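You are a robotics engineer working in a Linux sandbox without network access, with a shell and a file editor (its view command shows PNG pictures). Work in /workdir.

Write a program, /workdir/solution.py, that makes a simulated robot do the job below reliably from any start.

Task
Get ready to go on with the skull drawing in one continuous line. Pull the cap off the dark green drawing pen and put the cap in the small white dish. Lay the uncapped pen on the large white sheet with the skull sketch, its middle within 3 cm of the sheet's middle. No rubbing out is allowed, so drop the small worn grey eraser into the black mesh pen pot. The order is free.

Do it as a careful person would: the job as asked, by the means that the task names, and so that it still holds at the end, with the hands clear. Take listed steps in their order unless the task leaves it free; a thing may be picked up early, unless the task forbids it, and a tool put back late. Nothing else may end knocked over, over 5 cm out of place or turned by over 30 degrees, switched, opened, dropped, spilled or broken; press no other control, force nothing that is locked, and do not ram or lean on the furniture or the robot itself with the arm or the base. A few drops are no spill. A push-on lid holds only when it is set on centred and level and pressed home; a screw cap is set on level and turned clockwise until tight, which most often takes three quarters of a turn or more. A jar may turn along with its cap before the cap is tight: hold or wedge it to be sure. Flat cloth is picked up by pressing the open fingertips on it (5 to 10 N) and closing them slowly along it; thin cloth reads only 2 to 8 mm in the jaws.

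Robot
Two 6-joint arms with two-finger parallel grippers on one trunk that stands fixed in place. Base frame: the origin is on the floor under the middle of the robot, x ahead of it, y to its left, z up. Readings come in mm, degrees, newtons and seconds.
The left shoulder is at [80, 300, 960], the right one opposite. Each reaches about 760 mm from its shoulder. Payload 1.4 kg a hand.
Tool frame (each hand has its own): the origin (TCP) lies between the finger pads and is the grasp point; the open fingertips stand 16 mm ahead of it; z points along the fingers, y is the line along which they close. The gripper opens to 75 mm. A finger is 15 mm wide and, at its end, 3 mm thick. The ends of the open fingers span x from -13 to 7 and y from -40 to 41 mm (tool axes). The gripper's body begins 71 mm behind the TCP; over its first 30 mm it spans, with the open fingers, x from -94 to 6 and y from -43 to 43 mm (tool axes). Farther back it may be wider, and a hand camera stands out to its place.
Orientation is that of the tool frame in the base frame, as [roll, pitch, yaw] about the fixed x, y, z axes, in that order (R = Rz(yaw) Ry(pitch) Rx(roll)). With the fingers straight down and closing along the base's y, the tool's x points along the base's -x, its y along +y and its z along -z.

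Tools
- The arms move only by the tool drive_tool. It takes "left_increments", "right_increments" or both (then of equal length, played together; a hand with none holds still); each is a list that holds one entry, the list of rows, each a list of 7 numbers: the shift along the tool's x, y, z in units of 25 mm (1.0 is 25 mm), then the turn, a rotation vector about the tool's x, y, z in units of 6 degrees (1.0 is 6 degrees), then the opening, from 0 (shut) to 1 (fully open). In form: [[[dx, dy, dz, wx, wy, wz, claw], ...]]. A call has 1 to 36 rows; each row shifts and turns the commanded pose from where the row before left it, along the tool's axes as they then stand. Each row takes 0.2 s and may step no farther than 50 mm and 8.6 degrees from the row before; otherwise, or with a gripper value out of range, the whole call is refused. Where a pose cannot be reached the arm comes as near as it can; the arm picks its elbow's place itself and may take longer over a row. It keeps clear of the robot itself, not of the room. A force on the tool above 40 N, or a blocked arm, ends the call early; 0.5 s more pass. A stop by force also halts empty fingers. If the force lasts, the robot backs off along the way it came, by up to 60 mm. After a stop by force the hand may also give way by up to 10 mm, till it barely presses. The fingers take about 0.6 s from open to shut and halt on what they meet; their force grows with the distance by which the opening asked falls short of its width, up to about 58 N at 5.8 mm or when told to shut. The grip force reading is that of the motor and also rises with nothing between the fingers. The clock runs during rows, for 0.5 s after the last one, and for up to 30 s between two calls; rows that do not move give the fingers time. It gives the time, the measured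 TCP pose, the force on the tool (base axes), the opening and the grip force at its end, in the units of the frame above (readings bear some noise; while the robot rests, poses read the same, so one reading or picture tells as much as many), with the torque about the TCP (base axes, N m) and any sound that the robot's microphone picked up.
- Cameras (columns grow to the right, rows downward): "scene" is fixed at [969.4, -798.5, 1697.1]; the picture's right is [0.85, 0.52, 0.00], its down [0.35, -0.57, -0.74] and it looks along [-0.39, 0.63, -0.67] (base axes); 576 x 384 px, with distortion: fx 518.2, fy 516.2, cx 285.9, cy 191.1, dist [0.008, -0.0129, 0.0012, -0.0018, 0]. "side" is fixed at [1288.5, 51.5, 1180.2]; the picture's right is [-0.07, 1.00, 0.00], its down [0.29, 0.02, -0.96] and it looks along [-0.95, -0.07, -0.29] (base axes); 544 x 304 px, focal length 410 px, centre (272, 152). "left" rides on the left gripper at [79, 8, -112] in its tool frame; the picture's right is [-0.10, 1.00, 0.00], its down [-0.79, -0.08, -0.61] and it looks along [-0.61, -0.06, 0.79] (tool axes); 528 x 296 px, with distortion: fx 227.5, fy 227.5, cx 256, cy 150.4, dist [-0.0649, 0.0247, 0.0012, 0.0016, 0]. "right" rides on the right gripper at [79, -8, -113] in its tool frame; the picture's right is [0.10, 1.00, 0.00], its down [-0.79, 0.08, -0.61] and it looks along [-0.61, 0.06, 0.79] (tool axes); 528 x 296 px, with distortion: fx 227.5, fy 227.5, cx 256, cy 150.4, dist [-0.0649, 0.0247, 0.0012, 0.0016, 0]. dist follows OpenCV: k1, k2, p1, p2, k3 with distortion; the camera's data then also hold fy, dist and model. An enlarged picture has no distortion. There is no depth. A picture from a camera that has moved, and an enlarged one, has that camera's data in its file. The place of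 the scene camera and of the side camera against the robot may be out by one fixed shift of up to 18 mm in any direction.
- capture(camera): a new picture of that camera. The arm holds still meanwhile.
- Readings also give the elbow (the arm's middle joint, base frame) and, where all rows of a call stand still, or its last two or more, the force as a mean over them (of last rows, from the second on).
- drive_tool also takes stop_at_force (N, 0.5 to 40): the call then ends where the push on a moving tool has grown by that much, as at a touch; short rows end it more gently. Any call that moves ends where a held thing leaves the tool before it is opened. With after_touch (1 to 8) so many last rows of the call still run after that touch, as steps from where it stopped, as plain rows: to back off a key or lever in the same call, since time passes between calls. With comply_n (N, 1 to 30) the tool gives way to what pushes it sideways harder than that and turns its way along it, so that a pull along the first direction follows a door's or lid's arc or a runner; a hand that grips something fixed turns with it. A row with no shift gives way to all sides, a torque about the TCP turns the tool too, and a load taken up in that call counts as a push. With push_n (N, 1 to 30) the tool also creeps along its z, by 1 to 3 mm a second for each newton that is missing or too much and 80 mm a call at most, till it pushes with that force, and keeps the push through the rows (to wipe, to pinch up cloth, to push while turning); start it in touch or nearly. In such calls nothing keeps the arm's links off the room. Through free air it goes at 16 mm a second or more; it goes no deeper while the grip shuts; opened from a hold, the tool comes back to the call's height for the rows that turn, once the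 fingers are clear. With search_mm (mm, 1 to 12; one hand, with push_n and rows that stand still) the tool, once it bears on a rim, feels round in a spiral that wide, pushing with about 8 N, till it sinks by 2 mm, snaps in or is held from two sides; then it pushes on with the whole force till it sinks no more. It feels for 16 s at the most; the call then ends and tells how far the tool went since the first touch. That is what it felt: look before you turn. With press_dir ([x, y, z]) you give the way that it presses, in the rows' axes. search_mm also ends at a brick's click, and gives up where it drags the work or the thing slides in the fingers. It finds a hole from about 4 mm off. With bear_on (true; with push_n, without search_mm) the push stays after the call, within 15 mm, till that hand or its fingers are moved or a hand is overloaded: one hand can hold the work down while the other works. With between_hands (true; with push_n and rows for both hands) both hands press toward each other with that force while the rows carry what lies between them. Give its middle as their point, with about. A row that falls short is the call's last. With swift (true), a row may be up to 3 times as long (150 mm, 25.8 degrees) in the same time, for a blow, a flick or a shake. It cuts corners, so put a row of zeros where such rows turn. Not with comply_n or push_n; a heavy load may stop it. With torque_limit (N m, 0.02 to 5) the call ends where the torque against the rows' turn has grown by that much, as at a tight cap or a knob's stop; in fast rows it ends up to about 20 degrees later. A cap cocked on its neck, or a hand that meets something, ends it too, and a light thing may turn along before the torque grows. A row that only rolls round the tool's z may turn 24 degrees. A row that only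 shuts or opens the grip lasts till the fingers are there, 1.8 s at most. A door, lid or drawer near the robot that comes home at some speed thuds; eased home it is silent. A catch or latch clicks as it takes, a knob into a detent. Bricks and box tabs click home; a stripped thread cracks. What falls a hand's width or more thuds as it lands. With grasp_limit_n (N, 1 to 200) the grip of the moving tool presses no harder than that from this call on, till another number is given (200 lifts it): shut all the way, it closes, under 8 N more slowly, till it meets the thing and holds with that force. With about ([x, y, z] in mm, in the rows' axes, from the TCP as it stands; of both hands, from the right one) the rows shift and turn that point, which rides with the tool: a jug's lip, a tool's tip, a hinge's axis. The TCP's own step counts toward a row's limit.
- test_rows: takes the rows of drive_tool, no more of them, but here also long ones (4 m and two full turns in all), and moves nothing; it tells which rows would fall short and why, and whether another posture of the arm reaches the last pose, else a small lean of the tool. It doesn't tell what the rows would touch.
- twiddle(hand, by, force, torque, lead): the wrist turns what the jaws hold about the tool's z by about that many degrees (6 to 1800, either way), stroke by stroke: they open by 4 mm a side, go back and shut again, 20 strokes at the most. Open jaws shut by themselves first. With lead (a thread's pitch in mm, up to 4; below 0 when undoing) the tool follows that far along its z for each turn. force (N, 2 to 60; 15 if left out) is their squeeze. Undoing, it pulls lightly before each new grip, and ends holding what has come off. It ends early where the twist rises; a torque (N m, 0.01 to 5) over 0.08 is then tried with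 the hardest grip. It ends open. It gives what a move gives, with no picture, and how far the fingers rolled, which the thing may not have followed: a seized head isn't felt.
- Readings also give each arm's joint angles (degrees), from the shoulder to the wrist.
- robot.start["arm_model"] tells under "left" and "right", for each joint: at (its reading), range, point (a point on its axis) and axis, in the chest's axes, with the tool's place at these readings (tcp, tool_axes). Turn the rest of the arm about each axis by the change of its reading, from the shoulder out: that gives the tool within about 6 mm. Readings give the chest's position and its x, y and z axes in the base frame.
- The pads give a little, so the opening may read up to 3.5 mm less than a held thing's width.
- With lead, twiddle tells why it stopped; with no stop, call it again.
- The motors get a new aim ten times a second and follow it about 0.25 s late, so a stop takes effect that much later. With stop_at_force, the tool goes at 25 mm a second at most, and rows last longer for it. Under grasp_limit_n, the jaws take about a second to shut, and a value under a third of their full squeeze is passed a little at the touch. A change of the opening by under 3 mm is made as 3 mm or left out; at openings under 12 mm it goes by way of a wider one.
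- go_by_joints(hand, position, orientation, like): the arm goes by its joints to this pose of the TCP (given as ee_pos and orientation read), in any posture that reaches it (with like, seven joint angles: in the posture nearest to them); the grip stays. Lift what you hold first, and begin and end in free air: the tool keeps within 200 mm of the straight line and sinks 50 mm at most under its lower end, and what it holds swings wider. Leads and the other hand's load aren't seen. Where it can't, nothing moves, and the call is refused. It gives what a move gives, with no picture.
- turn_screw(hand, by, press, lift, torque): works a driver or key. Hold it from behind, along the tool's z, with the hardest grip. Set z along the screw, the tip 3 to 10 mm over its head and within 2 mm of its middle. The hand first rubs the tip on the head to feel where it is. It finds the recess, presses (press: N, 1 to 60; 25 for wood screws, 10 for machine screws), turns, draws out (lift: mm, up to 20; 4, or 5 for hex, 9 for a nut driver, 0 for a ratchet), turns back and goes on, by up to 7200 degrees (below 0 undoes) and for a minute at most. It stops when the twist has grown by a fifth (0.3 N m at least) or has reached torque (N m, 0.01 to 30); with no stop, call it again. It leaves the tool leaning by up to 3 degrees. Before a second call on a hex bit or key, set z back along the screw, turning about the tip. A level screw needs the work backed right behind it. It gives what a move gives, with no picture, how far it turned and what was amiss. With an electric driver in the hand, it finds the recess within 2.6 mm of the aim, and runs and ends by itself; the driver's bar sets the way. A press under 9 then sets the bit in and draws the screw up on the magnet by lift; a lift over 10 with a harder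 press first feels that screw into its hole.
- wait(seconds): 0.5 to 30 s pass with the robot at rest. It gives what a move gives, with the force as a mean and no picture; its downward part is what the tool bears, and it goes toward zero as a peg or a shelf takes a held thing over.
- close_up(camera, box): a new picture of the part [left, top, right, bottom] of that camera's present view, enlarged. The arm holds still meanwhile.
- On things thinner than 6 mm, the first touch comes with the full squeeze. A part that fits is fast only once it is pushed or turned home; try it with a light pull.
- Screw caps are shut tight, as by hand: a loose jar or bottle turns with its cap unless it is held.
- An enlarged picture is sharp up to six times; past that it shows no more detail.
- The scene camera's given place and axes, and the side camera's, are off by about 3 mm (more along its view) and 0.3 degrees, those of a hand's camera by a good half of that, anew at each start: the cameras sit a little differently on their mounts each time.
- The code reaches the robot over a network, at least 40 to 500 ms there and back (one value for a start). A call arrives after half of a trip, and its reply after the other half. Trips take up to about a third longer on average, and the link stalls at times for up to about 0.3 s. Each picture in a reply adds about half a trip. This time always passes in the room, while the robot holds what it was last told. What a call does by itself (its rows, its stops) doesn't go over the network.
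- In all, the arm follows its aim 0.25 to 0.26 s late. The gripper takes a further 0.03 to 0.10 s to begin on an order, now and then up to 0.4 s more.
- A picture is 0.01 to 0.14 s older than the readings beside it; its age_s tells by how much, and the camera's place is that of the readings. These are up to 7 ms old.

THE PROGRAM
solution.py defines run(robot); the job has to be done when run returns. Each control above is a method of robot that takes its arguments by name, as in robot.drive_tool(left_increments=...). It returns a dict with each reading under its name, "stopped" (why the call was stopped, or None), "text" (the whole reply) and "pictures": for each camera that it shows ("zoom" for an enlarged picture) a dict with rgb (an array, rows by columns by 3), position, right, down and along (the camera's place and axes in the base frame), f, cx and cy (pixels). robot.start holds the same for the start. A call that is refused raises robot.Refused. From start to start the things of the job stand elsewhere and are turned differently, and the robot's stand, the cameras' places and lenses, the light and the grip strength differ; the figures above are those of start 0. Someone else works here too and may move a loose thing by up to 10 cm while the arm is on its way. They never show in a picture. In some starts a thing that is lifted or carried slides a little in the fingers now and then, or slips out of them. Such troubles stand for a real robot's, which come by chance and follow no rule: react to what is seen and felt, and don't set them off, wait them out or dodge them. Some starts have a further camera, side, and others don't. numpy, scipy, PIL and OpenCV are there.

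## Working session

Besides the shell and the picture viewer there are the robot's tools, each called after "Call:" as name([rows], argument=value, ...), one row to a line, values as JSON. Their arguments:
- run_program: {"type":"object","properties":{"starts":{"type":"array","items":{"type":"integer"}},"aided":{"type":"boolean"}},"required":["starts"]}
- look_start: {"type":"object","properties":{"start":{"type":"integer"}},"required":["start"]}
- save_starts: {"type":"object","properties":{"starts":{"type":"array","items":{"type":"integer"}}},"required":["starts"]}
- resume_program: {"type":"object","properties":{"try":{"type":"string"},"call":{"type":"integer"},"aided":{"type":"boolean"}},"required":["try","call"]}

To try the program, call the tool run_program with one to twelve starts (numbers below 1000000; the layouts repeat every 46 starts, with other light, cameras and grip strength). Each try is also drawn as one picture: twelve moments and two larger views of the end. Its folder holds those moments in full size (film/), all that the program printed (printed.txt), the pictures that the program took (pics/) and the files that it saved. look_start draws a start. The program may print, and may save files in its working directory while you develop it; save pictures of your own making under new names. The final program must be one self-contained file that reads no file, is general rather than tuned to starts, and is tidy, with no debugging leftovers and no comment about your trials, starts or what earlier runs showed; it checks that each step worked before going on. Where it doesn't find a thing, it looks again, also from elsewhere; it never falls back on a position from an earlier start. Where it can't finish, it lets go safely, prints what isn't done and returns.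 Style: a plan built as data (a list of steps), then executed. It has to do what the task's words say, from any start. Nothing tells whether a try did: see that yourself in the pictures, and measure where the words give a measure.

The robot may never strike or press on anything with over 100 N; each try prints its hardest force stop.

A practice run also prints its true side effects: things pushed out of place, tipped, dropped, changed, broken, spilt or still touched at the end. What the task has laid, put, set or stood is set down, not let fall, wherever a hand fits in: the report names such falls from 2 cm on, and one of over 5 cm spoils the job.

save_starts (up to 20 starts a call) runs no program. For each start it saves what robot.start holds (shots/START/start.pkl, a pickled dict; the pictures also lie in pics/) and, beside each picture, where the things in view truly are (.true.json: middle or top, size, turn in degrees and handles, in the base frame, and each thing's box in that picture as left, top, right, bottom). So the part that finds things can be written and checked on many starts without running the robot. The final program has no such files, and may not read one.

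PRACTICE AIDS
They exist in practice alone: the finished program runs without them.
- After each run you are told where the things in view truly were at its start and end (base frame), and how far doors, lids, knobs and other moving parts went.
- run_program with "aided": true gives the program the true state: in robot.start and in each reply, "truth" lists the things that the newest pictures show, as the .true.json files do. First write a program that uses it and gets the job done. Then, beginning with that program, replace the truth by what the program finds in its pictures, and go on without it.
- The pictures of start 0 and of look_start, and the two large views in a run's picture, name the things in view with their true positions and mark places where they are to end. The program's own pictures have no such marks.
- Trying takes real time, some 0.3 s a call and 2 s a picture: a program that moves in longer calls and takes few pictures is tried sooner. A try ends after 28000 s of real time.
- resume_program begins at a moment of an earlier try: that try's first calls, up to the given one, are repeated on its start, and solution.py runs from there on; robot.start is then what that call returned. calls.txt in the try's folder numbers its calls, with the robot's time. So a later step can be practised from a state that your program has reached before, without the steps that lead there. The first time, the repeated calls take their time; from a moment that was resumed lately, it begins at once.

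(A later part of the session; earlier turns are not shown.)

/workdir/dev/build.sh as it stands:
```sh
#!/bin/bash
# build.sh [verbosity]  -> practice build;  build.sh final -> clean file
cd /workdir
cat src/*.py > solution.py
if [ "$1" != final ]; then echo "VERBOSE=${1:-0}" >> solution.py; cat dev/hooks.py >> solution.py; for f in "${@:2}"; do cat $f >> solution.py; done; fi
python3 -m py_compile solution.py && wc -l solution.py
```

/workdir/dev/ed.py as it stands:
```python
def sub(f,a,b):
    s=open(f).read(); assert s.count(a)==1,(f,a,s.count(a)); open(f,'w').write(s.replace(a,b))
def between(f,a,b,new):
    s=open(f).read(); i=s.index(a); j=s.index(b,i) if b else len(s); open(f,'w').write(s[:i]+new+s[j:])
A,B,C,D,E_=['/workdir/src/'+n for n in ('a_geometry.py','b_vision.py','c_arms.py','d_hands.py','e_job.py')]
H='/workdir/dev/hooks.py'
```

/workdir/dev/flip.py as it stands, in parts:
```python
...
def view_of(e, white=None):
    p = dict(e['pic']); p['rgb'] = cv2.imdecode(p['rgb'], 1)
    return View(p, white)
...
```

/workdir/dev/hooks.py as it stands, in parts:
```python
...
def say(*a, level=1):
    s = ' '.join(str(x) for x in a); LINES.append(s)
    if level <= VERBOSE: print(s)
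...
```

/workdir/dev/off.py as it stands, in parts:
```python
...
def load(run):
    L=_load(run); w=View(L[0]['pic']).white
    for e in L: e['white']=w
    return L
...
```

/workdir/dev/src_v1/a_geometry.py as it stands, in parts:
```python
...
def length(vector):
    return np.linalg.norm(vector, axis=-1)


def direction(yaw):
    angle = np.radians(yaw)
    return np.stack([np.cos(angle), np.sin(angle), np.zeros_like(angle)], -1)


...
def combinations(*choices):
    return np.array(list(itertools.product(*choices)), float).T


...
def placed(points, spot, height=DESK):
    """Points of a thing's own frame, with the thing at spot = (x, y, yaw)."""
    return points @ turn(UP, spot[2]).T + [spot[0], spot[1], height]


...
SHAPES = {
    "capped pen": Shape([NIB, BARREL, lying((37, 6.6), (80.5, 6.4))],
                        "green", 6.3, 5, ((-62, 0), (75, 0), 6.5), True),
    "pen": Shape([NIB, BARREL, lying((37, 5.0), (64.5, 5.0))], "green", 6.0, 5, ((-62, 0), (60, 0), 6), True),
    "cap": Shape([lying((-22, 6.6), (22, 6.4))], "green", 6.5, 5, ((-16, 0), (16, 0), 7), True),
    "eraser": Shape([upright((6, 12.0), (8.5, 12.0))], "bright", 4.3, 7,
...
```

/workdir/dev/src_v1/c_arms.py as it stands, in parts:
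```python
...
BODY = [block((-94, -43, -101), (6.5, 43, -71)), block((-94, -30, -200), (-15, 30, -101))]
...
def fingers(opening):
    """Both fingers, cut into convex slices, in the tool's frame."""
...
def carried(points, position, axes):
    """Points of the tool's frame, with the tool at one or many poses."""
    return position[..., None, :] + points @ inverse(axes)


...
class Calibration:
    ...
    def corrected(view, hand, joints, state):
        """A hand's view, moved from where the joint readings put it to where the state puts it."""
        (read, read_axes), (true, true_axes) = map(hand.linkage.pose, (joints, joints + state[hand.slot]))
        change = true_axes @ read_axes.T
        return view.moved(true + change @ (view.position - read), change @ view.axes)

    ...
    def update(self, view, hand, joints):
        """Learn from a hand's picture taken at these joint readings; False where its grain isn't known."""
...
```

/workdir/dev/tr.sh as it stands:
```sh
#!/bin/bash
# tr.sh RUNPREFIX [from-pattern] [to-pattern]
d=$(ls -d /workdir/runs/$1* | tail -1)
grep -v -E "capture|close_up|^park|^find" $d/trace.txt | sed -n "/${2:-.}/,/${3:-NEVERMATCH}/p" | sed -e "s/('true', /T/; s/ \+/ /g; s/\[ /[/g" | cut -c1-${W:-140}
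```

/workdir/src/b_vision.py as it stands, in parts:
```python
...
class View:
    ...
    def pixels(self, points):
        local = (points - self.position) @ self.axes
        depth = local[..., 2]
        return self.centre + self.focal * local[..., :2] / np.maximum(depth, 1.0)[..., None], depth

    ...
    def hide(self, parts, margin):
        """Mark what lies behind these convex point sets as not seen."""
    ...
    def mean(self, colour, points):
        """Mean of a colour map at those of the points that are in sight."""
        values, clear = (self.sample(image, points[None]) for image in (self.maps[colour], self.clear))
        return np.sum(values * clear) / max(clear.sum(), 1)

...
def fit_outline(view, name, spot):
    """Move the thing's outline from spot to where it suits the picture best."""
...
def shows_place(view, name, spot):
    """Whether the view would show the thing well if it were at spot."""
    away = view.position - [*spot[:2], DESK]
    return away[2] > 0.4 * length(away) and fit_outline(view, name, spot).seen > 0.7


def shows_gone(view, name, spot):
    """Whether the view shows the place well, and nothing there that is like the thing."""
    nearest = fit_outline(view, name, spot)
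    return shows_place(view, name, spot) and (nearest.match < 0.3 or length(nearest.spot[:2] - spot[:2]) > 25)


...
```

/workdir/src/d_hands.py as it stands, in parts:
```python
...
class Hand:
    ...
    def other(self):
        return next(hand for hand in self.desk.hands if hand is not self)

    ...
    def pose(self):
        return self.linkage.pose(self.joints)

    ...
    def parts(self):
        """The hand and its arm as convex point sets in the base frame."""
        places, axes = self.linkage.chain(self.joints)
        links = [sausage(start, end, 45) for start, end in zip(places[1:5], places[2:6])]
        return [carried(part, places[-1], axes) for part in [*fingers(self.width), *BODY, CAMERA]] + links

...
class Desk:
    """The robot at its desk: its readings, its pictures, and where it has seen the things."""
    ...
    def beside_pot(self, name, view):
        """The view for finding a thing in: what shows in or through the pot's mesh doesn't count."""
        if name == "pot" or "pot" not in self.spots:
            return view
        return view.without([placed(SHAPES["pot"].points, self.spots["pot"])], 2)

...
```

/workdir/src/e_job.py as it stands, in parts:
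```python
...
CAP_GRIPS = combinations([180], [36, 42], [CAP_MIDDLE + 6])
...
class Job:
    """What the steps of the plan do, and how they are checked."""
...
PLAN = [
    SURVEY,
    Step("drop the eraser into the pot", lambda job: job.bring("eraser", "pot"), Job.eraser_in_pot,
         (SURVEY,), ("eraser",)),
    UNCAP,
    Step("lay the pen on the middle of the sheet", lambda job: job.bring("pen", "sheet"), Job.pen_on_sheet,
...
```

```bash
cd /workdir; W=130 dev/tr.sh 036_start25 "STEP pull" "pull_apart" | grep -v -E "see (dish|pot|sheet)|^ cal" | sed -e 's/ lean.* w / w /' ; echo; echo ======; W=130 dev/tr.sh 036_start71 "STEP pull" "pull_apart" | grep -v -E "see (dish|pot|sheet)|^ cal"| sed -e 's/ lean.* w / w /'
```

```text
== STEP pull the cap off the pen
 see capped pen pic 26 [359. 29.8 42.4] 0.78/0.73 T[376.0, 48.0, 756.0])
fetch capped pen
 see capped pen pic 28 [359. 29.8 42.5] 0.78/0.74 T[376.0, 48.0, 756.0])
take right capped pen
 52 70.4 r n1 [300.5 -481.1 947.4] w 38.2 0.1 
 53 74.9 r n18 [332.3 3.2 892.1] w 38.2 0.1 
 see capped pen pic 30 [352.3 23.6 42.1] 0.85/0.65 T[376.0, 48.0, 756.0])
 56 79.2 r n8 [344.6 20.3 804.3] w 38.2 0.0 
 see capped pen pic 32 [357.3 28.2 41.6] 0.72/1.00 T[376.0, 48.0, 756.0])
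 58 82.0 r n3 [355. 24.5 782.3] w 38.2 0.1 
 see capped pen pic 33 [358.5 29.7 41.6] 0.70/1.00 T[376.0, 48.0, 756.0])
 60 84.3 r n1 [354.1 24.5 771.3] w 38.2 0.1 
 61 85.4 r n1 [353.9 25. 770.2] w 38.0 0.0 
 62 86.4 r n1 [353.9 25. 769.8] w 38.2 0.1 
 63 87.7 r n1 [356. 27.6 770.4] w 10.3 50.8 {'grasp_limit_n': 50} 
 64 89.4 r n4 [354.2 23.9 801.3] w 10.3 51.4 
set_aside right right
 65 94.2 r n19 [385.8 -1.9 813.2] w 10.3 51.1 
 67 97.0 r n3 [383.8 -6. 779.7] w 10.3 51.2 
 68 98.0 r n1 [382.4 -4.6 779.3] w 10.3 51.1 
 69 99.4 r n2 [385.2 -1.5 769. ] w 10.3 50.6 
 70 100.6 r n1 [385.1 -1.2 768.8] w 10.3 50.7 
 71 101.7 r n1 [384.5 -1.8 769.5] w 10.3 51.0 
 72 103.3 r n4 [382.4 -4. 769.1] w 22.5 0.1 
 73 105.0 r n4 [379.9 -6.2 807.5] w 22.5 0.1 
 74 111.1 r n26 [301.8 -480.6 947.4] w 22.5 0.1 
 see capped pen pic 35 [361.1 20.7 -46.9] 0.69/1.00 T[361.0, 20.0, 756.0])
 see capped pen pic 36 [363.4 18.2 -46.9] 0.85/1.00 T[361.0, 20.0, 756.0])
take right capped pen
 77 113.7 r n1 [301.9 -480.3 948.4] w 38.4 0.0 
 78 120.0 r n27 [428.9 -53.4 850.2] w 38.4 0.0 
 see capped pen pic 37 [360.6 20. -47.5] 0.86/1.00 T[361.0, 20.0, 756.0])
 81 123.8 r n5 [410.8 -32.8 807.3] w 38.4 0.1 
 see capped pen pic 39 [360.5 19.9 -47.5] 0.86/1.00 T[361.0, 20.0, 756.0])
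 83 126.5 r n3 [410.3 -31.2 783.6] w 38.4 0.0 
 see capped pen pic 40 [360.1 20.6 -47.5] 0.86/1.00 T[361.0, 20.0, 756.0])
 85 128.7 r n1 [405.8 -33.9 779. ] w 38.4 0.1 
 86 129.9 r n2 [407.2 -33.3 767.4] w 38.4 0.1 
 87 131.0 r n1 [407.1 -32.4 767.1] w 38.4 0.1 
 88 132.3 r n1 [407.4 -32.1 767.2] w 14.9 50.7 {'grasp_limit_n': 50} 
 89 134.0 r n4 [407. -34. 802.3] w 6.3 0.1 
!! call 89 pull the cap off the pen it slipped out of the fingers
let_go
 90 136.5 r n4 [406.5 -34. 801.5] w 18.1 0.1 
 91 137.7 r n2 [404.6 -34.2 813.6] w 18.1 0.0 
 92 144.0 r n27 [303.1 -479.5 949.7] w 18.1 0.0 
== check pull the cap off the pen False
== STEP pull the cap off the pen
 see capped pen pic 41 None T[393.0, 57.0, 756.0])
 see capped pen pic 42 None T[393.0, 57.0, 756.0])
 see capped pen pic 46 None T[393.0, 57.0, 756.0])
 see capped pen pic 46 None T[393.0, 57.0, 756.0])
 see capped pen pic 46 None T[393.0, 57.0, 756.0])
 see capped pen pic 46 None T[393.0, 57.0, 756.0])
 99 150.4 l n7 [330.9 260.9 919.2] w 75.0 0.0 
 see capped pen pic 47 [398.3 52.1 -38. ] 0.74/0.91 T[393.0, 57.0, 756.0])
fetch capped pen
 see capped pen pic 49 None T[393.0, 57.0, 756.0])
 103 155.1 l n7 [298.5 479.1 950.1] w 75.0 0.1 
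 see capped pen pic 50 None T[393.0, 57.0, 756.0])
 see capped pen pic 54 None T[393.0, 57.0, 756.0])
 see capped pen pic 54 None T[393.0, 57.0, 756.0])
 see capped pen pic 54 None T[393.0, 57.0, 756.0])
 see capped pen pic 54 None T[393.0, 57.0, 756.0])
 109 160.9 l n7 [330.3 260. 918.7] w 75.0 0.0 
 see capped pen pic 55 [395.9 53.9 -38. ] 0.76/0.92 T[393.0, 57.0, 756.0])
take left capped pen
 112 164.0 l n1 [329.7 259.7 918.3] w 38.0 0.1 
 113 166.7 l n9 [352.6 89.2 886.5] w 38.0 0.1 
 see capped pen pic 57 [400. 54. -37.7] 0.71/0.66 T[393.0, 57.0, 756.0])
 116 171.3 l n9 [392. 61.6 808.9] w 38.0 0.1 
 see capped pen pic 59 None T[393.0, 57.0, 756.0])
 see capped pen pic 60 None T[393.0, 57.0, 756.0])
 see capped pen pic 60 None T[393.0, 57.0, 756.0])
 119 174.7 l n3 [396.9 56.8 782.2] w 38.0 0.0 
 see capped pen pic 61 None T[393.0, 57.0, 756.0])
 see capped pen pic 62 None T[393.0, 57.0, 756.0])
 see capped pen pic 62 None T[393.0, 57.0, 756.0])
!! call 121 take the capped pen is no longer where it was
let_go
 122 178.2 l n3 [395.5 59.8 809.1] w 38.0 0.1 
 123 182.3 l n16 [300. 478.9 944.9] w 38.0 0.0 
== check pull the cap off the pen False
== STEP pull the cap off the pen
 see capped pen pic 63 None T[393.0, 57.0, 756.0])
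 see capped pen pic 64 None T[393.0, 57.0, 756.0])
 see capped pen pic 68 None T[393.0, 57.0, 756.0])
 see capped pen pic 68 None T[393.0, 57.0, 756.0])
 see capped pen pic 68 None T[393.0, 57.0, 756.0])
 see capped pen pic 68 None T[393.0, 57.0, 756.0])
 130 188.6 l n7 [331.7 259.5 919.4] w 38.0 0.1 
 see capped pen pic 69 [396.6 59.4 -37.9] 0.75/0.93 T[393.0, 57.0, 756.0])
fetch capped pen
 see capped pen pic 71 None T[393.0, 57.0, 756.0])
 134 193.3 l n7 [300.8 478.9 951.6] w 38.0 0.0 
 see capped pen pic 72 None T[393.0, 57.0, 756.0])
 see capped pen pic 76 None T[393.0, 57.0, 756.0])
 see capped pen pic 76 None T[393.0, 57.0, 756.0])
 see capped pen pic 76 None T[393.0, 57.0, 756.0])
 see capped pen pic 76 None T[393.0, 57.0, 756.0])
 140 199.1 l n7 [330.7 259.5 919.2] w 38.0 0.0 
 see capped pen pic 77 [396.8 59.3 -38.1] 0.77/0.93 T[393.0, 57.0, 756.0])
take left capped pen
 143 202.2 l n1 [330.7 260. 919.3] w 38.0 0.0 
 144 204.8 l n9 [353.3 95. 886.3] w 38.0 0.0 
 see capped pen pic 79 [401.8 55.9 -37.9] 0.70/0.70 T[393.0, 57.0, 756.0])
 147 209.6 l n9 [393.1 62.2 808.5] w 38.0 0.0 
 see capped pen pic 81 None T[393.0, 57.0, 756.0])
 see capped pen pic 82 None T[393.0, 57.0, 756.0])
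 see capped pen pic 82 None T[393.0, 57.0, 756.0])
 150 213.2 l n3 [401.3 57.3 786. ] w 38.0 0.1 
 see capped pen pic 83 None T[393.0, 57.0, 756.0])
 see capped pen pic 84 None T[393.0, 57.0, 756.0])
 see capped pen pic 84 None T[393.0, 57.0, 756.0])
 153 216.3 l n1 [394.4 61.4 780.1] w 38.0 0.0 
 154 217.7 l n2 [392.3 62.8 765.7] w 38.0 0.1 
 155 218.8 l n1 [392.1 62.4 765.5] w 38.0 0.0 
 156 220.0 l n1 [394.5 61.2 765.7] w 10.5 50.9 {'grasp_limit_n': 50} 
 157 221.7 l n4 [392.1 62.9 803.2] w 10.5 50.5 
set_aside left right
 158 223.5 l n4 [339.1 47.2 804.8] w 10.5 51.7 
 160 225.8 l n2 [337.4 45.2 786.5] w 10.5 50.6 
 161 227.1 l n2 [336.9 45.5 765.6] w 10.5 50.7 
 162 228.2 l n1 [337.1 45.1 765.1] w 10.5 50.8 
 163 229.3 l n1 [337.3 45.1 765.4] w 10.5 51.4 
 164 231.2 l n4 [337.4 44.9 765.5] w 22.5 0.2 
 165 233.1 l n5 [335.3 47.8 809.8] w 22.5 0.1 
 166 237.1 l n16 [299.2 477.6 947.1] w 22.5 0.1 
 see capped pen pic 86 [336.9 46.1 -59.8] 0.71/1.00 T[336.0, 41.0, 756.0])
 see capped pen pic 87 [337.7 44.8 -60.3] 0.87/1.00 T[336.0, 41.0, 756.0])
take right capped pen
 169 239.8 r n1 [305.5 -479.3 952.7] w 38.0 0.0 
 170 245.8 r n25 [399. -66.4 894.9] w 38.0 0.1 
 see capped pen pic 88 [335.6 48.3 -59.2] 0.83/1.00 T[336.0, 41.0, 756.0])
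 173 250.3 r n9 [377.6 -13. 808.3] w 38.0 0.0 
 see capped pen pic 90 [336.1 47. -59.8] 0.83/1.00 T[336.0, 41.0, 756.0])
 175 253.0 r n3 [371.4 -15.8 780.8] w 38.0 0.0 
 see capped pen pic 91 [335.8 48.1 -60. ] 0.77/1.00 T[336.0, 41.0, 756.0])
 177 255.3 r n2 [371.6 -14.7 767. ] w 37.8 0.0 
 178 256.3 r n1 [371.5 -14.6 766.6] w 37.8 0.1 
 179 257.7 r n1 [372.1 -14.2 766.8] w 15.1 51.2 {'grasp_limit_n': 50
 180 259.5 r n4 [370.4 -15.6 807.7] w 15.1 50.9 
set_aside right left
 181 260.8 r n1 [373.8 -20.8 810.1] w 15.1 50.9 
 183 263.2 r n3 [380.2 -20.8 788. ] w 15.1 51.1 
 184 264.4 r n1 [375.8 -23.3 779.7] w 15.1 51.4 
 185 265.6 r n2 [376.5 -22.2 766.6] w 15.1 50.7 
 186 266.7 r n1 [376.5 -22.2 766.3] w 15.1 50.6 
take left capped pen
 187 268.0 l n1 [299.7 478.6 948.6] w 38.4 0.0 
 188 272.1 l n16 [316.6 84.6 855.6] w 38.4 0.1 
 see capped pen pic 93 [340.6 36. 299.5] 0.76/0.76 T[339.0, 32.0, 756.0])
 191 275.8 l n5 [325.4 59.3 809.1] w 38.4 0.0 
 see capped pen pic 95 [340.3 36.7 299.5] 0.65/0.80 T[339.0, 32.0, 756.0])
 193 278.3 l n3 [331.2 54.7 784.8] w 38.4 0.0 
 see capped pen pic 96 None T[339.0, 32.0, 756.0])
 see capped pen pic 97 None T[339.0, 32.0, 756.0])
 see capped pen pic 97 None T[339.0, 32.0, 756.0])
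 196 281.4 l n1 [327.7 58.2 781.4] w 38.4 0.1 
 197 282.7 l n2 [326.5 59.7 765.5] w 38.2 0.1 
 198 283.8 l n1 [326.2 59.5 765.1] w 38.4 0.1 
 199 285.1 l n1 [326.6 58.4 765.1] w 10.7 51.0 {'grasp_limit_n': 50} 
pull_apart right left

======
== STEP pull the cap off the pen
 see capped pen pic 26 [351.2 27.9 40.9] 0.76/0.75 T[376.0, 48.0, 756.0])
fetch capped pen
 see capped pen pic 28 [351.1 28. 41.6] 0.76/0.75 T[376.0, 48.0, 756.0])
take right capped pen
 54 57.5 r n1 [304.6 -480.8 948.2] w 38.1 0.1 
 55 62.0 r n18 [330.9 10.3 889.6] w 38.1 0.0 
 see capped pen pic 30 [346.5 21.9 42.7] 0.82/0.73 T[376.0, 48.0, 756.0])
 58 65.5 r n8 [340.6 19.1 810.4] w 38.1 0.1 
 see capped pen pic 32 [352.7 28.9 42.1] 0.71/1.00 T[376.0, 48.0, 756.0])
 60 67.7 r n3 [347.3 22.2 778.4] w 38.1 0.1 
 see capped pen pic 33 [351.3 28.2 42.1] 0.69/1.00 T[376.0, 48.0, 756.0])
 62 69.6 r n1 [349.5 26.1 778.7] w 38.1 0.1 
 63 70.7 r n2 [350.5 27. 768. ] w 38.1 0.0 
 64 71.6 r n1 [350.6 26.4 766.8] w 38.1 0.1 
 65 72.7 r n1 [352.2 28.1 767.1] w 10.8 51.4 {'grasp_limit_n': 50} 
 66 74.1 r n4 [351.2 25.8 801.1] w 10.8 51.4 
set_aside right right
 67 78.1 r n16 [404.1 -21.7 810. ] w 10.8 51.2 
 69 80.2 r n3 [402.7 -22.4 781.5] w 10.8 51.1 
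 70 81.2 r n2 [404.4 -21.3 768.4] w 10.8 50.3 
 71 82.1 r n1 [404.4 -21.2 767.9] w 10.8 50.7 
 72 83.0 r n1 [404.1 -22.7 768.5] w 10.8 51.3 
 73 84.6 r n4 [404.3 -22.3 767.6] w 22.8 0.0 
 74 86.1 r n4 [401.3 -24.4 806.9] w 22.8 0.0 
 75 92.0 r n26 [303.1 -482.3 946.8] w 22.8 0.0 
 see capped pen pic 35 [381.3 -3.3 -45.7] 0.72/1.00 T[383.0, -4.0, 756.0])
 see capped pen pic 36 [381.3 -3.3 -46.3] 0.83/1.00 T[383.0, -4.0, 756.0])
take right capped pen
 78 93.8 r n1 [302.9 -482.1 946.6] w 37.8 0.1 
 79 99.9 r n27 [431.7 -56.9 809. ] w 37.8 0.1 
 see capped pen pic 37 [381.1 -3.2 -46. ] 0.88/1.00 T[383.0, -4.0, 756.0])
!! call 81 take the hand can't get there
let_go
 82 107.3 r n27 [302.5 -480.8 946.7] w 37.8 0.0 
== check pull the cap off the pen False
== STEP pull the cap off the pen
 see capped pen pic 39 [382.2 -4.3 -46.3] 0.72/1.00 T[383.0, -4.0, 756.0])
 see capped pen pic 40 [381.7 -3.8 -46.3] 0.83/1.00 T[383.0, -4.0, 756.0])
take right capped pen
 85 108.9 r n1 [302.3 -480.8 946.7] w 37.8 0.1 
 86 115.0 r n27 [429.7 -59.6 809.9] w 37.8 0.1 
 see capped pen pic 41 [381.4 -3.5 -46.3] 0.87/1.00 T[383.0, -4.0, 756.0])
 89 117.0 r n1 [432.2 -55.3 806.8] w 37.8 0.0 
 see capped pen pic 43 [381.9 -3.9 -46.3] 0.89/1.00 T[383.0, -4.0, 756.0])
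 91 119.1 r n3 [434.9 -52.6 785.5] w 37.8 0.0 
 see capped pen pic 44 [381.4 -3.5 -46.3] 0.87/1.00 T[383.0, -4.0, 756.0])
 93 120.7 r n1 [428.3 -56.3 778. ] w 37.8 0.0 
 94 121.7 r n2 [428.6 -56.1 767.3] w 37.8 0.1 
 95 122.6 r n1 [428.7 -56. 766.5] w 37.8 0.0 
 96 123.7 r n1 [428.3 -56.2 766.6] w 14.1 50.6 {'grasp_limit_n': 50} 
 97 125.1 r n4 [426.3 -58.6 801.6] w 14.1 50.6 
set_aside right left
 98 126.7 r n4 [375.9 -23.2 802.7] w 14.1 51.2 
 100 128.5 r n2 [379. -20.2 790.7] w 14.1 50.8 
 101 129.3 r n1 [373.5 -23.9 776.7] w 14.1 50.5 
 102 130.2 r n1 [375.8 -21.2 776.2] w 14.1 50.8 
 103 131.0 r n1 [377.8 -20.7 769. ] w 14.1 50.7 
 104 131.9 r n1 [377.3 -19.5 765.8] w 14.1 51.3 
 105 132.8 r n1 [377.5 -19.5 765.6] w 14.1 51.7 
take left capped pen
 106 133.8 l n1 [294.7 478. 949.4] w 38.1 0.0 
 107 137.9 l n16 [315.8 86.2 852.7] w 38.1 0.1 
 see capped pen pic 46 [345.2 42.8 299.7] 0.77/0.75 T[345.0, 41.0, 757.0])
 110 140.7 l n5 [329.8 63.1 810.7] w 38.1 0.1 
 see capped pen pic 48 [345.1 43. 299.7] 0.68/0.78 T[346.0, 41.0, 757.0])
 112 142.7 l n3 [335.8 60.8 784.8] w 38.1 0.0 
 see capped pen pic 49 None T[346.0, 41.0, 757.0])
 see capped pen pic 50 None T[346.0, 41.0, 757.0])
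 see capped pen pic 50 None T[346.0, 41.0, 757.0])
 115 144.9 l n1 [331.6 66.7 779.4] w 38.1 0.1 
 116 145.9 l n2 [330.6 66.2 767.2] w 38.1 0.1 
 117 146.8 l n1 [330.3 65.7 766.7] w 38.1 0.2 
 118 148.0 l n1 [330.9 65.6 766.8] w 10.8 51.0 {'grasp_limit_n': 50} 
pull_apart right left
```

View /workdir/runs/036_start25/film.png

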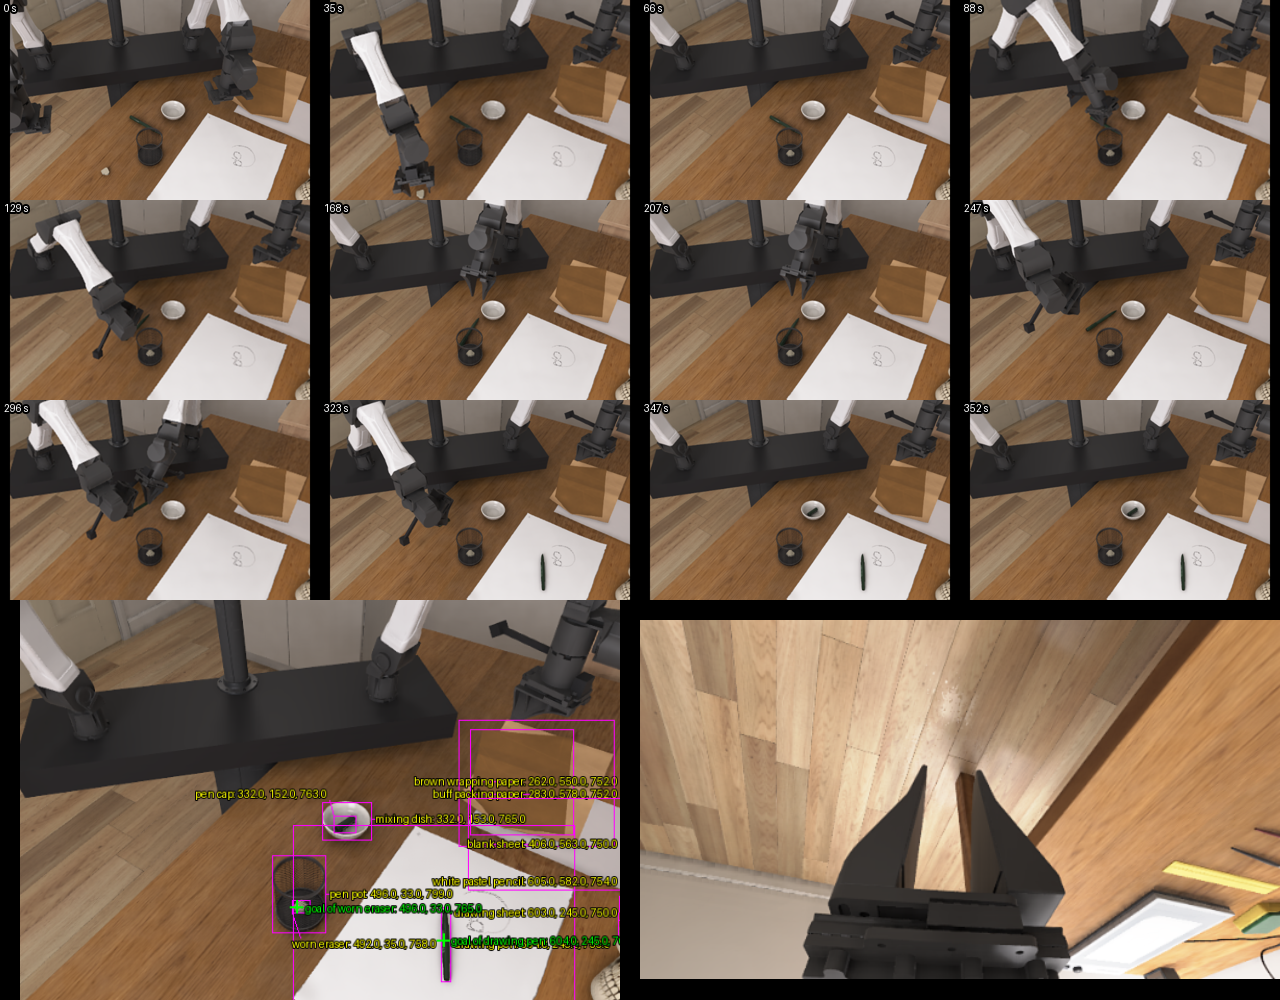

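```bash
cd /workdir; cat > dev/look2.py <<'E'
import sys; sys.path.insert(0,'/workdir/dev')
from flip import *
run, name, ids = sys.argv[1], sys.argv[2], [int(a) for a in sys.argv[3:]]
L = pickle.load(open(glob.glob(f'/workdir/runs/{run}*/log.pkl')[0], 'rb'))
S = pickle.load(open(sorted(glob.glob('/workdir/shots/*/start.pkl'))[0], 'rb'))
class R: start = S
desk = Desk(R); ims = []
white = view_of(L[0]).white
for i in ids:
    e = L[i]; desk.reading.update(e['read']); desk.calibration.state = e['state']; desk.spots = e['spots']
    v = view_of(e, white if e['zoom'] else None); rgb = cv2.imdecode(e['pic']['rgb'], 1)
    if e['cam'] in ('left', 'right'):
        h = desk.hands[e['cam'] == 'right']; j = h.read_joints
        v.hide([carried(part, *h.linkage.pose(j)) for part in fingers(h.width) + BODY], 2)
        v = desk.calibration.corrected(v, h, j, e['state']); v.hide(h.other.parts(), 6)
    else:
        v.position += e['state'][:3]
        for h in desk.hands: v.hide(h.parts(), 8)
    v = desk.beside_pot(name, v); s = e['spots'][name]; f = fit_outline(v, name, s)
    (first, _), (last, _), _ = SHAPES[name].wall
    back = combinations(np.linspace(max(first, -30), last, 12), (-2, 0, 2), [9]).T
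    print(i, e['cam'], s, f.spot, '%.2f/%.2f' % (f.match, f.seen), 'greenness %.3f' % v.mean('greenness', placed(back, f.spot)), shows_gone(v, name, s))
    a = (rgb * (0.5 + 0.5 * v.clear[..., None])).astype(np.uint8); b = np.dstack([np.uint8(255 * v.maps[SHAPES[name].colour])] * 3)
    for p in v.pixels(placed(SHAPES[name].points, f.spot))[0]: cv2.circle(b, tuple(np.int32(p)), 1, (255, 0, 0), -1)
    im = np.hstack([a, b]); ims.append(cv2.resize(im, (1056, int(im.shape[0] * 1056 / im.shape[1]))))
cv2.imwrite('/workdir/dev_look.png', np.vstack(ims)[..., ::-1])
E
python3 dev/look2.py 036_start25 "capped pen" 57 59 61
```

```text
57 left [395.92  53.91 -37.98] [400.51  53.69 -37.48] 0.72/0.64 greenness 0.069 False
59 left [399.97  53.96 -37.73] [387.02  64.19 -38.8 ] 0.50/0.69 greenness 0.046 False
61 left [399.86  54.48 -37.73] [398.54  56.45 -37.45] 0.29/0.92 greenness 0.013 True
```

View /workdir/dev_look.png

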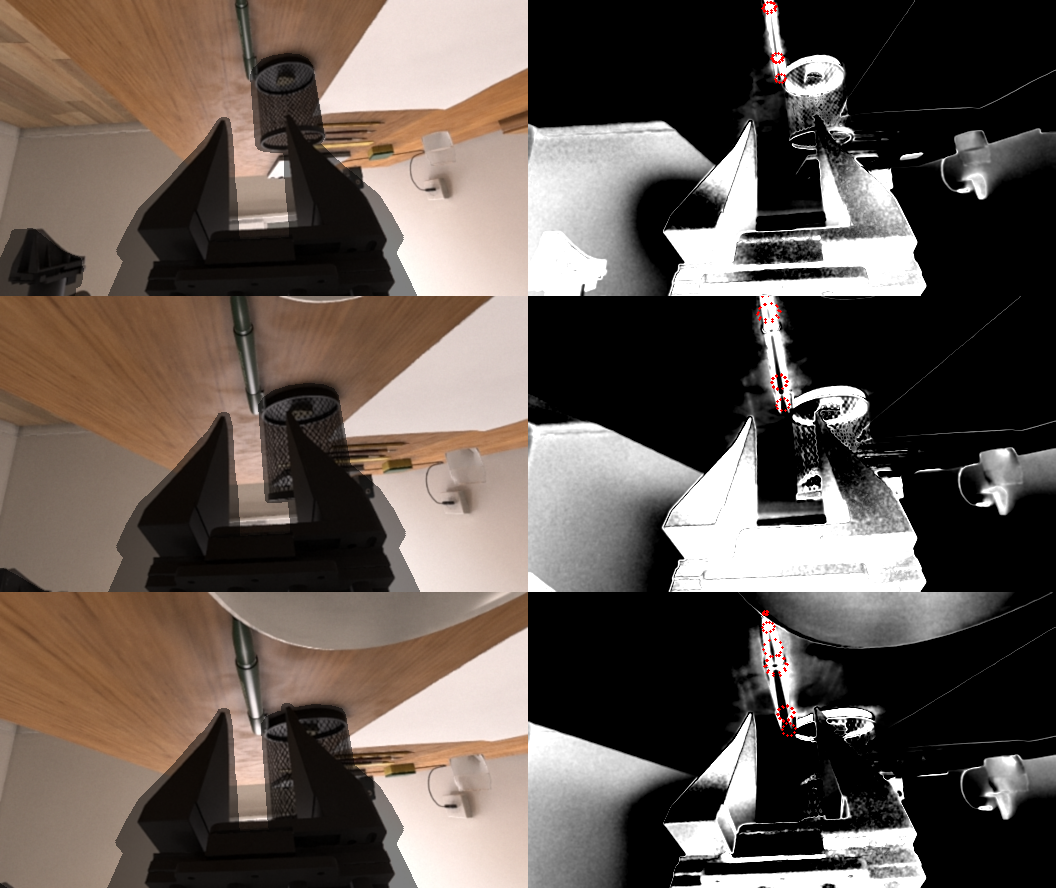

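```bash
cd /workdir; cat > dev/gone.py <<'E'
import sys; sys.path.insert(0,'/workdir/dev')
from flip import *
S = pickle.load(open(sorted(glob.glob('/workdir/shots/*/start.pkl'))[0], 'rb'))
class R: start = S
desk = Desk(R); there, empty = [], []
rng = np.random.default_rng(0)
for d in sorted(glob.glob('/workdir/runs/02[578]*/log.pkl') + glob.glob('/workdir/runs/036*/log.pkl')):
    L = pickle.load(open(d, 'rb'))
    for i, e in enumerate(L):
        if e['cam'] not in ('left', 'right') or 'eraser' in e['spots']: continue
        T = {t['name']: t for t in e['truth'] or []}
        for name in ('capped pen', 'pen', 'cap'):
            tn = 'pen cap' if name == 'cap' else 'drawing pen'
            if name not in e['spots'] or tn not in T or length(np.array(T[tn]['centre'][:2]) - e['spots'][name][:2]) > 14: continue
            desk.reading.update(e['read']); desk.calibration.state = e['state']; desk.spots = e['spots']
            v = view_of(e); h = desk.hands[e['cam'] == 'right']; j = h.read_joints
            v.hide([carried(part, *h.linkage.pose(j)) for part in fingers(h.width) + BODY], 2)
            v = desk.calibration.corrected(v, h, j, e['state']); v.hide(h.other.parts(), 6)
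            v = desk.beside_pot(name, v); s = e['spots'][name]
            if shows_place(v, name, s): there.append((round(float(fit_outline(v, name, s).match), 2), d.split('/')[3], i))
            s2 = s + direction(s[2] + 90) * rng.choice([-1, 1]) * rng.uniform(40, 70)
            if shows_place(v, name, s2):
                f = fit_outline(v, name, s2)
                if length(f.spot[:2] - s2[:2]) <= 25: empty.append(f.match)
print(len(there), sorted(there)[:14]); print(len(empty), np.percentile(empty, [50, 75, 90, 95, 99, 100]))
E
time python3 dev/gone.py
```

```text
153 [(0.29, '036_start25', 61), (0.31, '036_start25', 83), (0.51, '036_start25', 81), (0.52, '036_start117', 41), (0.52, '036_start71', 49), (0.54, '036_start117', 40), (0.55, '028_start103', 49), (0.57, '028_start103', 29), (0.58, '036_start25', 96), (0.59, '028_start103', 31), (0.62, '028_start103', 32), (0.64, '036_start163', 33), (0.65, '036_start25', 95), (0.66, '025_start195', 29)]
147 [0.   0.   0.   0.   0.02 0.03]
real	0m24.581s
user	0m22.554s
sys	0m1.452s
```

```bash
cd /workdir; python3 - <<'E'
import sys; sys.path.insert(0,'dev')
from ed import *
sub(B,'''    nearest = fit_outline(view, name, spot)
    return shows_place(view, name, spot) and (nearest.match < 0.3 or length(nearest.spot[:2] - spot[:2]) > 25)
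''','''    nearest, trace = fit_outline(view, name, spot), 0.15 if SHAPES[name].lying else 0.3
    return shows_place(view, name, spot) and (nearest.match < trace or length(nearest.spot[:2] - spot[:2]) > 25)
''')
E
cat > dev/flipfault.py <<'E'

# ============ practice: the first looks give the pen the wrong way round; a move into the other arm's room
_take = Job.take; FAULT = dict(flip=True)
_fi2 = find_in
def find_in(view, name, last=None, within=None):
    s = _fi2(view, name, last, within)
    if s and name == 'capped pen' and within is None and FAULT['flip']:
        s.spot = np.r_[s.spot[:2] + 15.5 * direction(s.spot[2])[:2], s.spot[2] + 180]
    return s
def take(self, hand, name, grips, *a, **k):
    try: return _take(self, hand, name, grips, *a, **k)
    finally:
        if grips is CAP_GRIPS: FAULT['flip'] = False; say('!! cap grip reads', hand.width, level=0)
Job.take = take
del PLAN[1]
E
dev/build.sh 0 dev/flipfault.py
```

```text
1632 solution.py
```

Call:
run_program(starts=[48,56,67], aided=true)

```text
start 48: the program ran to its end; ended at 208 s after 175 calls; force stops 0; side effects: none; picture: runs/037_start48/film.png
truly, at the start (base frame, mm): drawing pen middle [447.0, 48.0, 756.0], turned 133.0 degrees; mixing dish middle [250.0, 248.0, 765.0], turned -131.0 degrees; drawing sheet middle [674.0, 245.0, 750.0], its own corners [[425.0, 285.0, 750.0], [714.0, -7.0, 758.0], [925.0, 204.0, 754.0], [628.0, 501.0, 754.0]], 100% lying open; worn eraser middle [416.0, -84.0, 754.0], turned -88.0 degrees; pen pot middle [688.0, -128.0, 799.0], turned -85.0 degrees; brown wrapping paper middle [333.0, 550.0, 752.0], its own corners [[169.0, 543.0, 750.0], [365.0, 424.0, 752.0], [510.0, 551.0, 753.0], [252.0, 724.0, 756.0]], 100%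 lying open; blank sheet middle [477.0, 563.0, 750.0], its own corners [[297.0, 535.0, 750.0], [443.0, 384.0, 753.0], [656.0, 591.0, 757.0], [510.0, 741.0, 750.0]], 100% lying open; buff packing paper middle [354.0, 578.0, 752.0], its own corners [[152.0, 611.0, 756.0], [377.0, 392.0, 760.0], [545.0, 550.0, 761.0], [321.0, 780.0, 756.0]], 100% lying open; pen cap middle [402.0, 9.0, 756.0], turned 133.0 degrees; white pastel pencil middle [675.0, 582.0, 754.0], turned -52.0 degrees
truly, at the end (base frame, mm): drawing pen middle [665.0, 246.0, 756.0], turned -110.0 degrees; mixing dish middle [250.0, 248.0, 765.0], turned -131.0 degrees; drawing sheet middle [675.0, 245.0, 750.0], its own corners [[426.0, 285.0, 750.0], [715.0, -7.0, 758.0], [926.0, 204.0, 754.0], [629.0, 501.0, 754.0]], 100% lying open; worn eraser middle [416.0, -84.0, 754.0], turned -88.0 degrees; pen pot middle [688.0, -128.0, 799.0], turned -85.0 degrees; brown wrapping paper middle [333.0, 550.0, 752.0], its own corners [[169.0, 543.0, 750.0], [365.0, 424.0, 752.0], [510.0, 551.0, 753.0], [252.0, 724.0, 756.0]], 100% lying open; buff packing paper middle [354.0, 578.0, 752.0], its own corners [[152.0, 611.0, 756.0], [377.0, 392.0, 760.0], [545.0, 550.0, 761.0], [321.0, 780.0, 756.0]], 100% lying open; blank sheet middle [477.0, 563.0, 750.0], its own corners [[297.0, 535.0, 750.0], [443.0, 384.0, 753.0], [656.0, 591.0, 757.0], [510.0, 741.0, 750.0]], 100% lying open; pen cap middle [253.0, 252.0, 763.0], turned -170.0 degrees; white pastel pencil middle [675.0, 582.0, 754.0], turned -52.0 degrees
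!! cap grip reads 10.3
!! call 66 pull the cap off the pen the jaws hold the barrel, not the cap
!! cap grip reads 14.8
The job is done.
calls 175 pics 68 cpu 29

start 56: the program ran to its end; ended at 264 s after 222 calls; force stops 0; side effects: none; picture: runs/037_start56/film.png
truly, at the start (base frame, mm): drawing pen middle [447.0, 48.0, 756.0], turned 133.0 degrees; mixing dish middle [313.0, 197.0, 765.0], turned 63.0 degrees; drawing sheet middle [674.0, 245.0, 750.0], its own corners [[425.0, 285.0, 750.0], [714.0, -7.0, 758.0], [925.0, 204.0, 754.0], [628.0, 501.0, 754.0]], 100% lying open; worn eraser middle [563.0, 43.0, 754.0], turned 177.0 degrees; pen pot middle [610.0, -167.0, 799.0], turned -122.0 degrees; brown wrapping paper middle [333.0, 550.0, 752.0], its own corners [[169.0, 543.0, 750.0], [365.0, 424.0, 752.0], [510.0, 551.0, 753.0], [252.0, 724.0, 756.0]], 100% lying open; blank sheet middle [477.0, 563.0, 750.0], its own corners [[297.0, 535.0, 750.0], [443.0, 384.0, 753.0], [656.0, 591.0, 757.0], [510.0, 741.0, 750.0]], 100% lying open; buff packing paper middle [354.0, 578.0, 752.0], its own corners [[152.0, 611.0, 756.0], [377.0, 392.0, 760.0], [545.0, 550.0, 761.0], [321.0, 780.0, 756.0]], 100% lying open; pen cap middle [402.0, 9.0, 756.0], turned 133.0 degrees; white pastel pencil middle [675.0, 582.0, 754.0], turned -52.0 degrees
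truly, at the end (base frame, mm): drawing pen middle [684.0, 239.0, 756.0], turned -121.0 degrees; mixing dish middle [313.0, 197.0, 765.0], turned 63.0 degrees; drawing sheet middle [676.0, 246.0, 750.0], its own corners [[427.0, 287.0, 750.0], [717.0, -5.0, 758.0], [928.0, 206.0, 754.0], [630.0, 502.0, 754.0]], 100% lying open; worn eraser middle [563.0, 43.0, 754.0], turned 177.0 degrees; pen pot middle [610.0, -167.0, 799.0], turned -122.0 degrees; brown wrapping paper middle [333.0, 550.0, 752.0], its own corners [[169.0, 543.0, 750.0], [365.0, 424.0, 752.0], [510.0, 551.0, 753.0], [252.0, 724.0, 756.0]], 100% lying open; buff packing paper middle [354.0, 578.0, 752.0], its own corners [[152.0, 611.0, 756.0], [377.0, 392.0, 760.0], [545.0, 550.0, 761.0], [321.0, 780.0, 756.0]], 100% lying open; blank sheet middle [477.0, 563.0, 750.0], its own corners [[297.0, 535.0, 750.0], [443.0, 384.0, 753.0], [656.0, 591.0, 757.0], [510.0, 741.0, 750.0]], 100% lying open; pen cap middle [320.0, 192.0, 763.0], turned 17.0 degrees; white pastel pencil middle [675.0, 582.0, 754.0], turned -52.0 degrees
!! cap grip reads 10.0
!! call 62 pull the cap off the pen the jaws hold the barrel, not the cap
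!! cap grip reads 14.8
!! call 143 pull_apart it slipped out of the fingers
The job is done.
calls 222 pics 82 cpu 34

start 67: the program ran to its end; ended at 258 s after 219 calls; force stops 0; side effects: none; picture: runs/037_start67/film.png
truly, at the start (base frame, mm): drawing pen middle [376.0, 48.0, 756.0], turned 133.0 degrees; mixing dish middle [288.0, 135.0, 765.0], turned 112.0 degrees; drawing sheet middle [603.0, 245.0, 750.0], its own corners [[354.0, 285.0, 750.0], [643.0, -7.0, 758.0], [854.0, 204.0, 754.0], [557.0, 501.0, 754.0]], 100% lying open; worn eraser middle [435.0, -8.0, 754.0], turned 23.0 degrees; pen pot middle [549.0, -18.0, 799.0], turned -79.0 degrees; blank sheet middle [406.0, 563.0, 750.0], its own corners [[226.0, 535.0, 750.0], [372.0, 384.0, 753.0], [585.0, 591.0, 757.0], [440.0, 741.0, 750.0]], 100% lying open; brown wrapping paper middle [262.0, 550.0, 752.0], its own corners [[98.0, 543.0, 750.0], [294.0, 424.0, 752.0], [439.0, 551.0, 753.0], [181.0, 724.0, 756.0]], 100% lying open; pen cap middle [332.0, 9.0, 756.0], turned 133.0 degrees; buff packing paper middle [283.0, 578.0, 752.0], its own corners [[81.0, 611.0, 756.0], [306.0, 392.0, 760.0], [474.0, 550.0, 761.0], [251.0, 780.0, 756.0]], 100% lying open; white pastel pencil middle [605.0, 582.0, 754.0], turned -52.0 degrees; ink bottle cap middle [809.0, 341.0, 803.0], turned -25.0 degrees; ink bottle middle [809.0, 341.0, 778.0], turned -25.0 degrees; model skull middle [747.0, 531.0, 826.0], turned -5.0 degrees
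truly, at the end (base frame, mm): drawing pen middle [603.0, 240.0, 756.0], turned -149.0 degrees; mixing dish middle [288.0, 137.0, 765.0], turned 112.0 degrees; drawing sheet middle [607.0, 247.0, 750.0], its own corners [[358.0, 288.0, 750.0], [647.0, -4.0, 758.0], [858.0, 206.0, 754.0], [561.0, 503.0, 754.0]], 100% lying open; worn eraser middle [436.0, -8.0, 754.0], turned 23.0 degrees; pen pot middle [549.0, -18.0, 799.0], turned -79.0 degrees; brown wrapping paper middle [262.0, 550.0, 752.0], its own corners [[98.0, 543.0, 750.0], [294.0, 424.0, 752.0], [439.0, 551.0, 753.0], [181.0, 724.0, 756.0]], 100% lying open; buff packing paper middle [283.0, 578.0, 752.0], its own corners [[81.0, 611.0, 756.0], [306.0, 392.0, 760.0], [474.0, 550.0, 761.0], [251.0, 780.0, 756.0]], 100% lying open; blank sheet middle [406.0, 563.0, 750.0], its own corners [[226.0, 535.0, 750.0], [372.0, 384.0, 753.0], [585.0, 591.0, 757.0], [440.0, 741.0, 750.0]], 100% lying open; pen cap middle [288.0, 143.0, 763.0], turned 173.0 degrees; white pastel pencil middle [605.0, 582.0, 754.0], turned -52.0 degrees; turntable plate middle [559.0, 799.0, 788.0], turned to -0.0 degrees (shut 0.0, open 360.0)
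truly, parts that move: turntable plate turns from 0 (shut) to 360 (open) degrees: -0 at the start, -0 to -0 on the way, -0 at the end
!! call 42 take the capped pen doesn't stay put
!! cap grip reads 10.5
!! call 105 pull the cap off the pen the jaws hold the barrel, not the cap
!! cap grip reads 14.0
The job is done.
calls 219 pics 94 cpu 39
```

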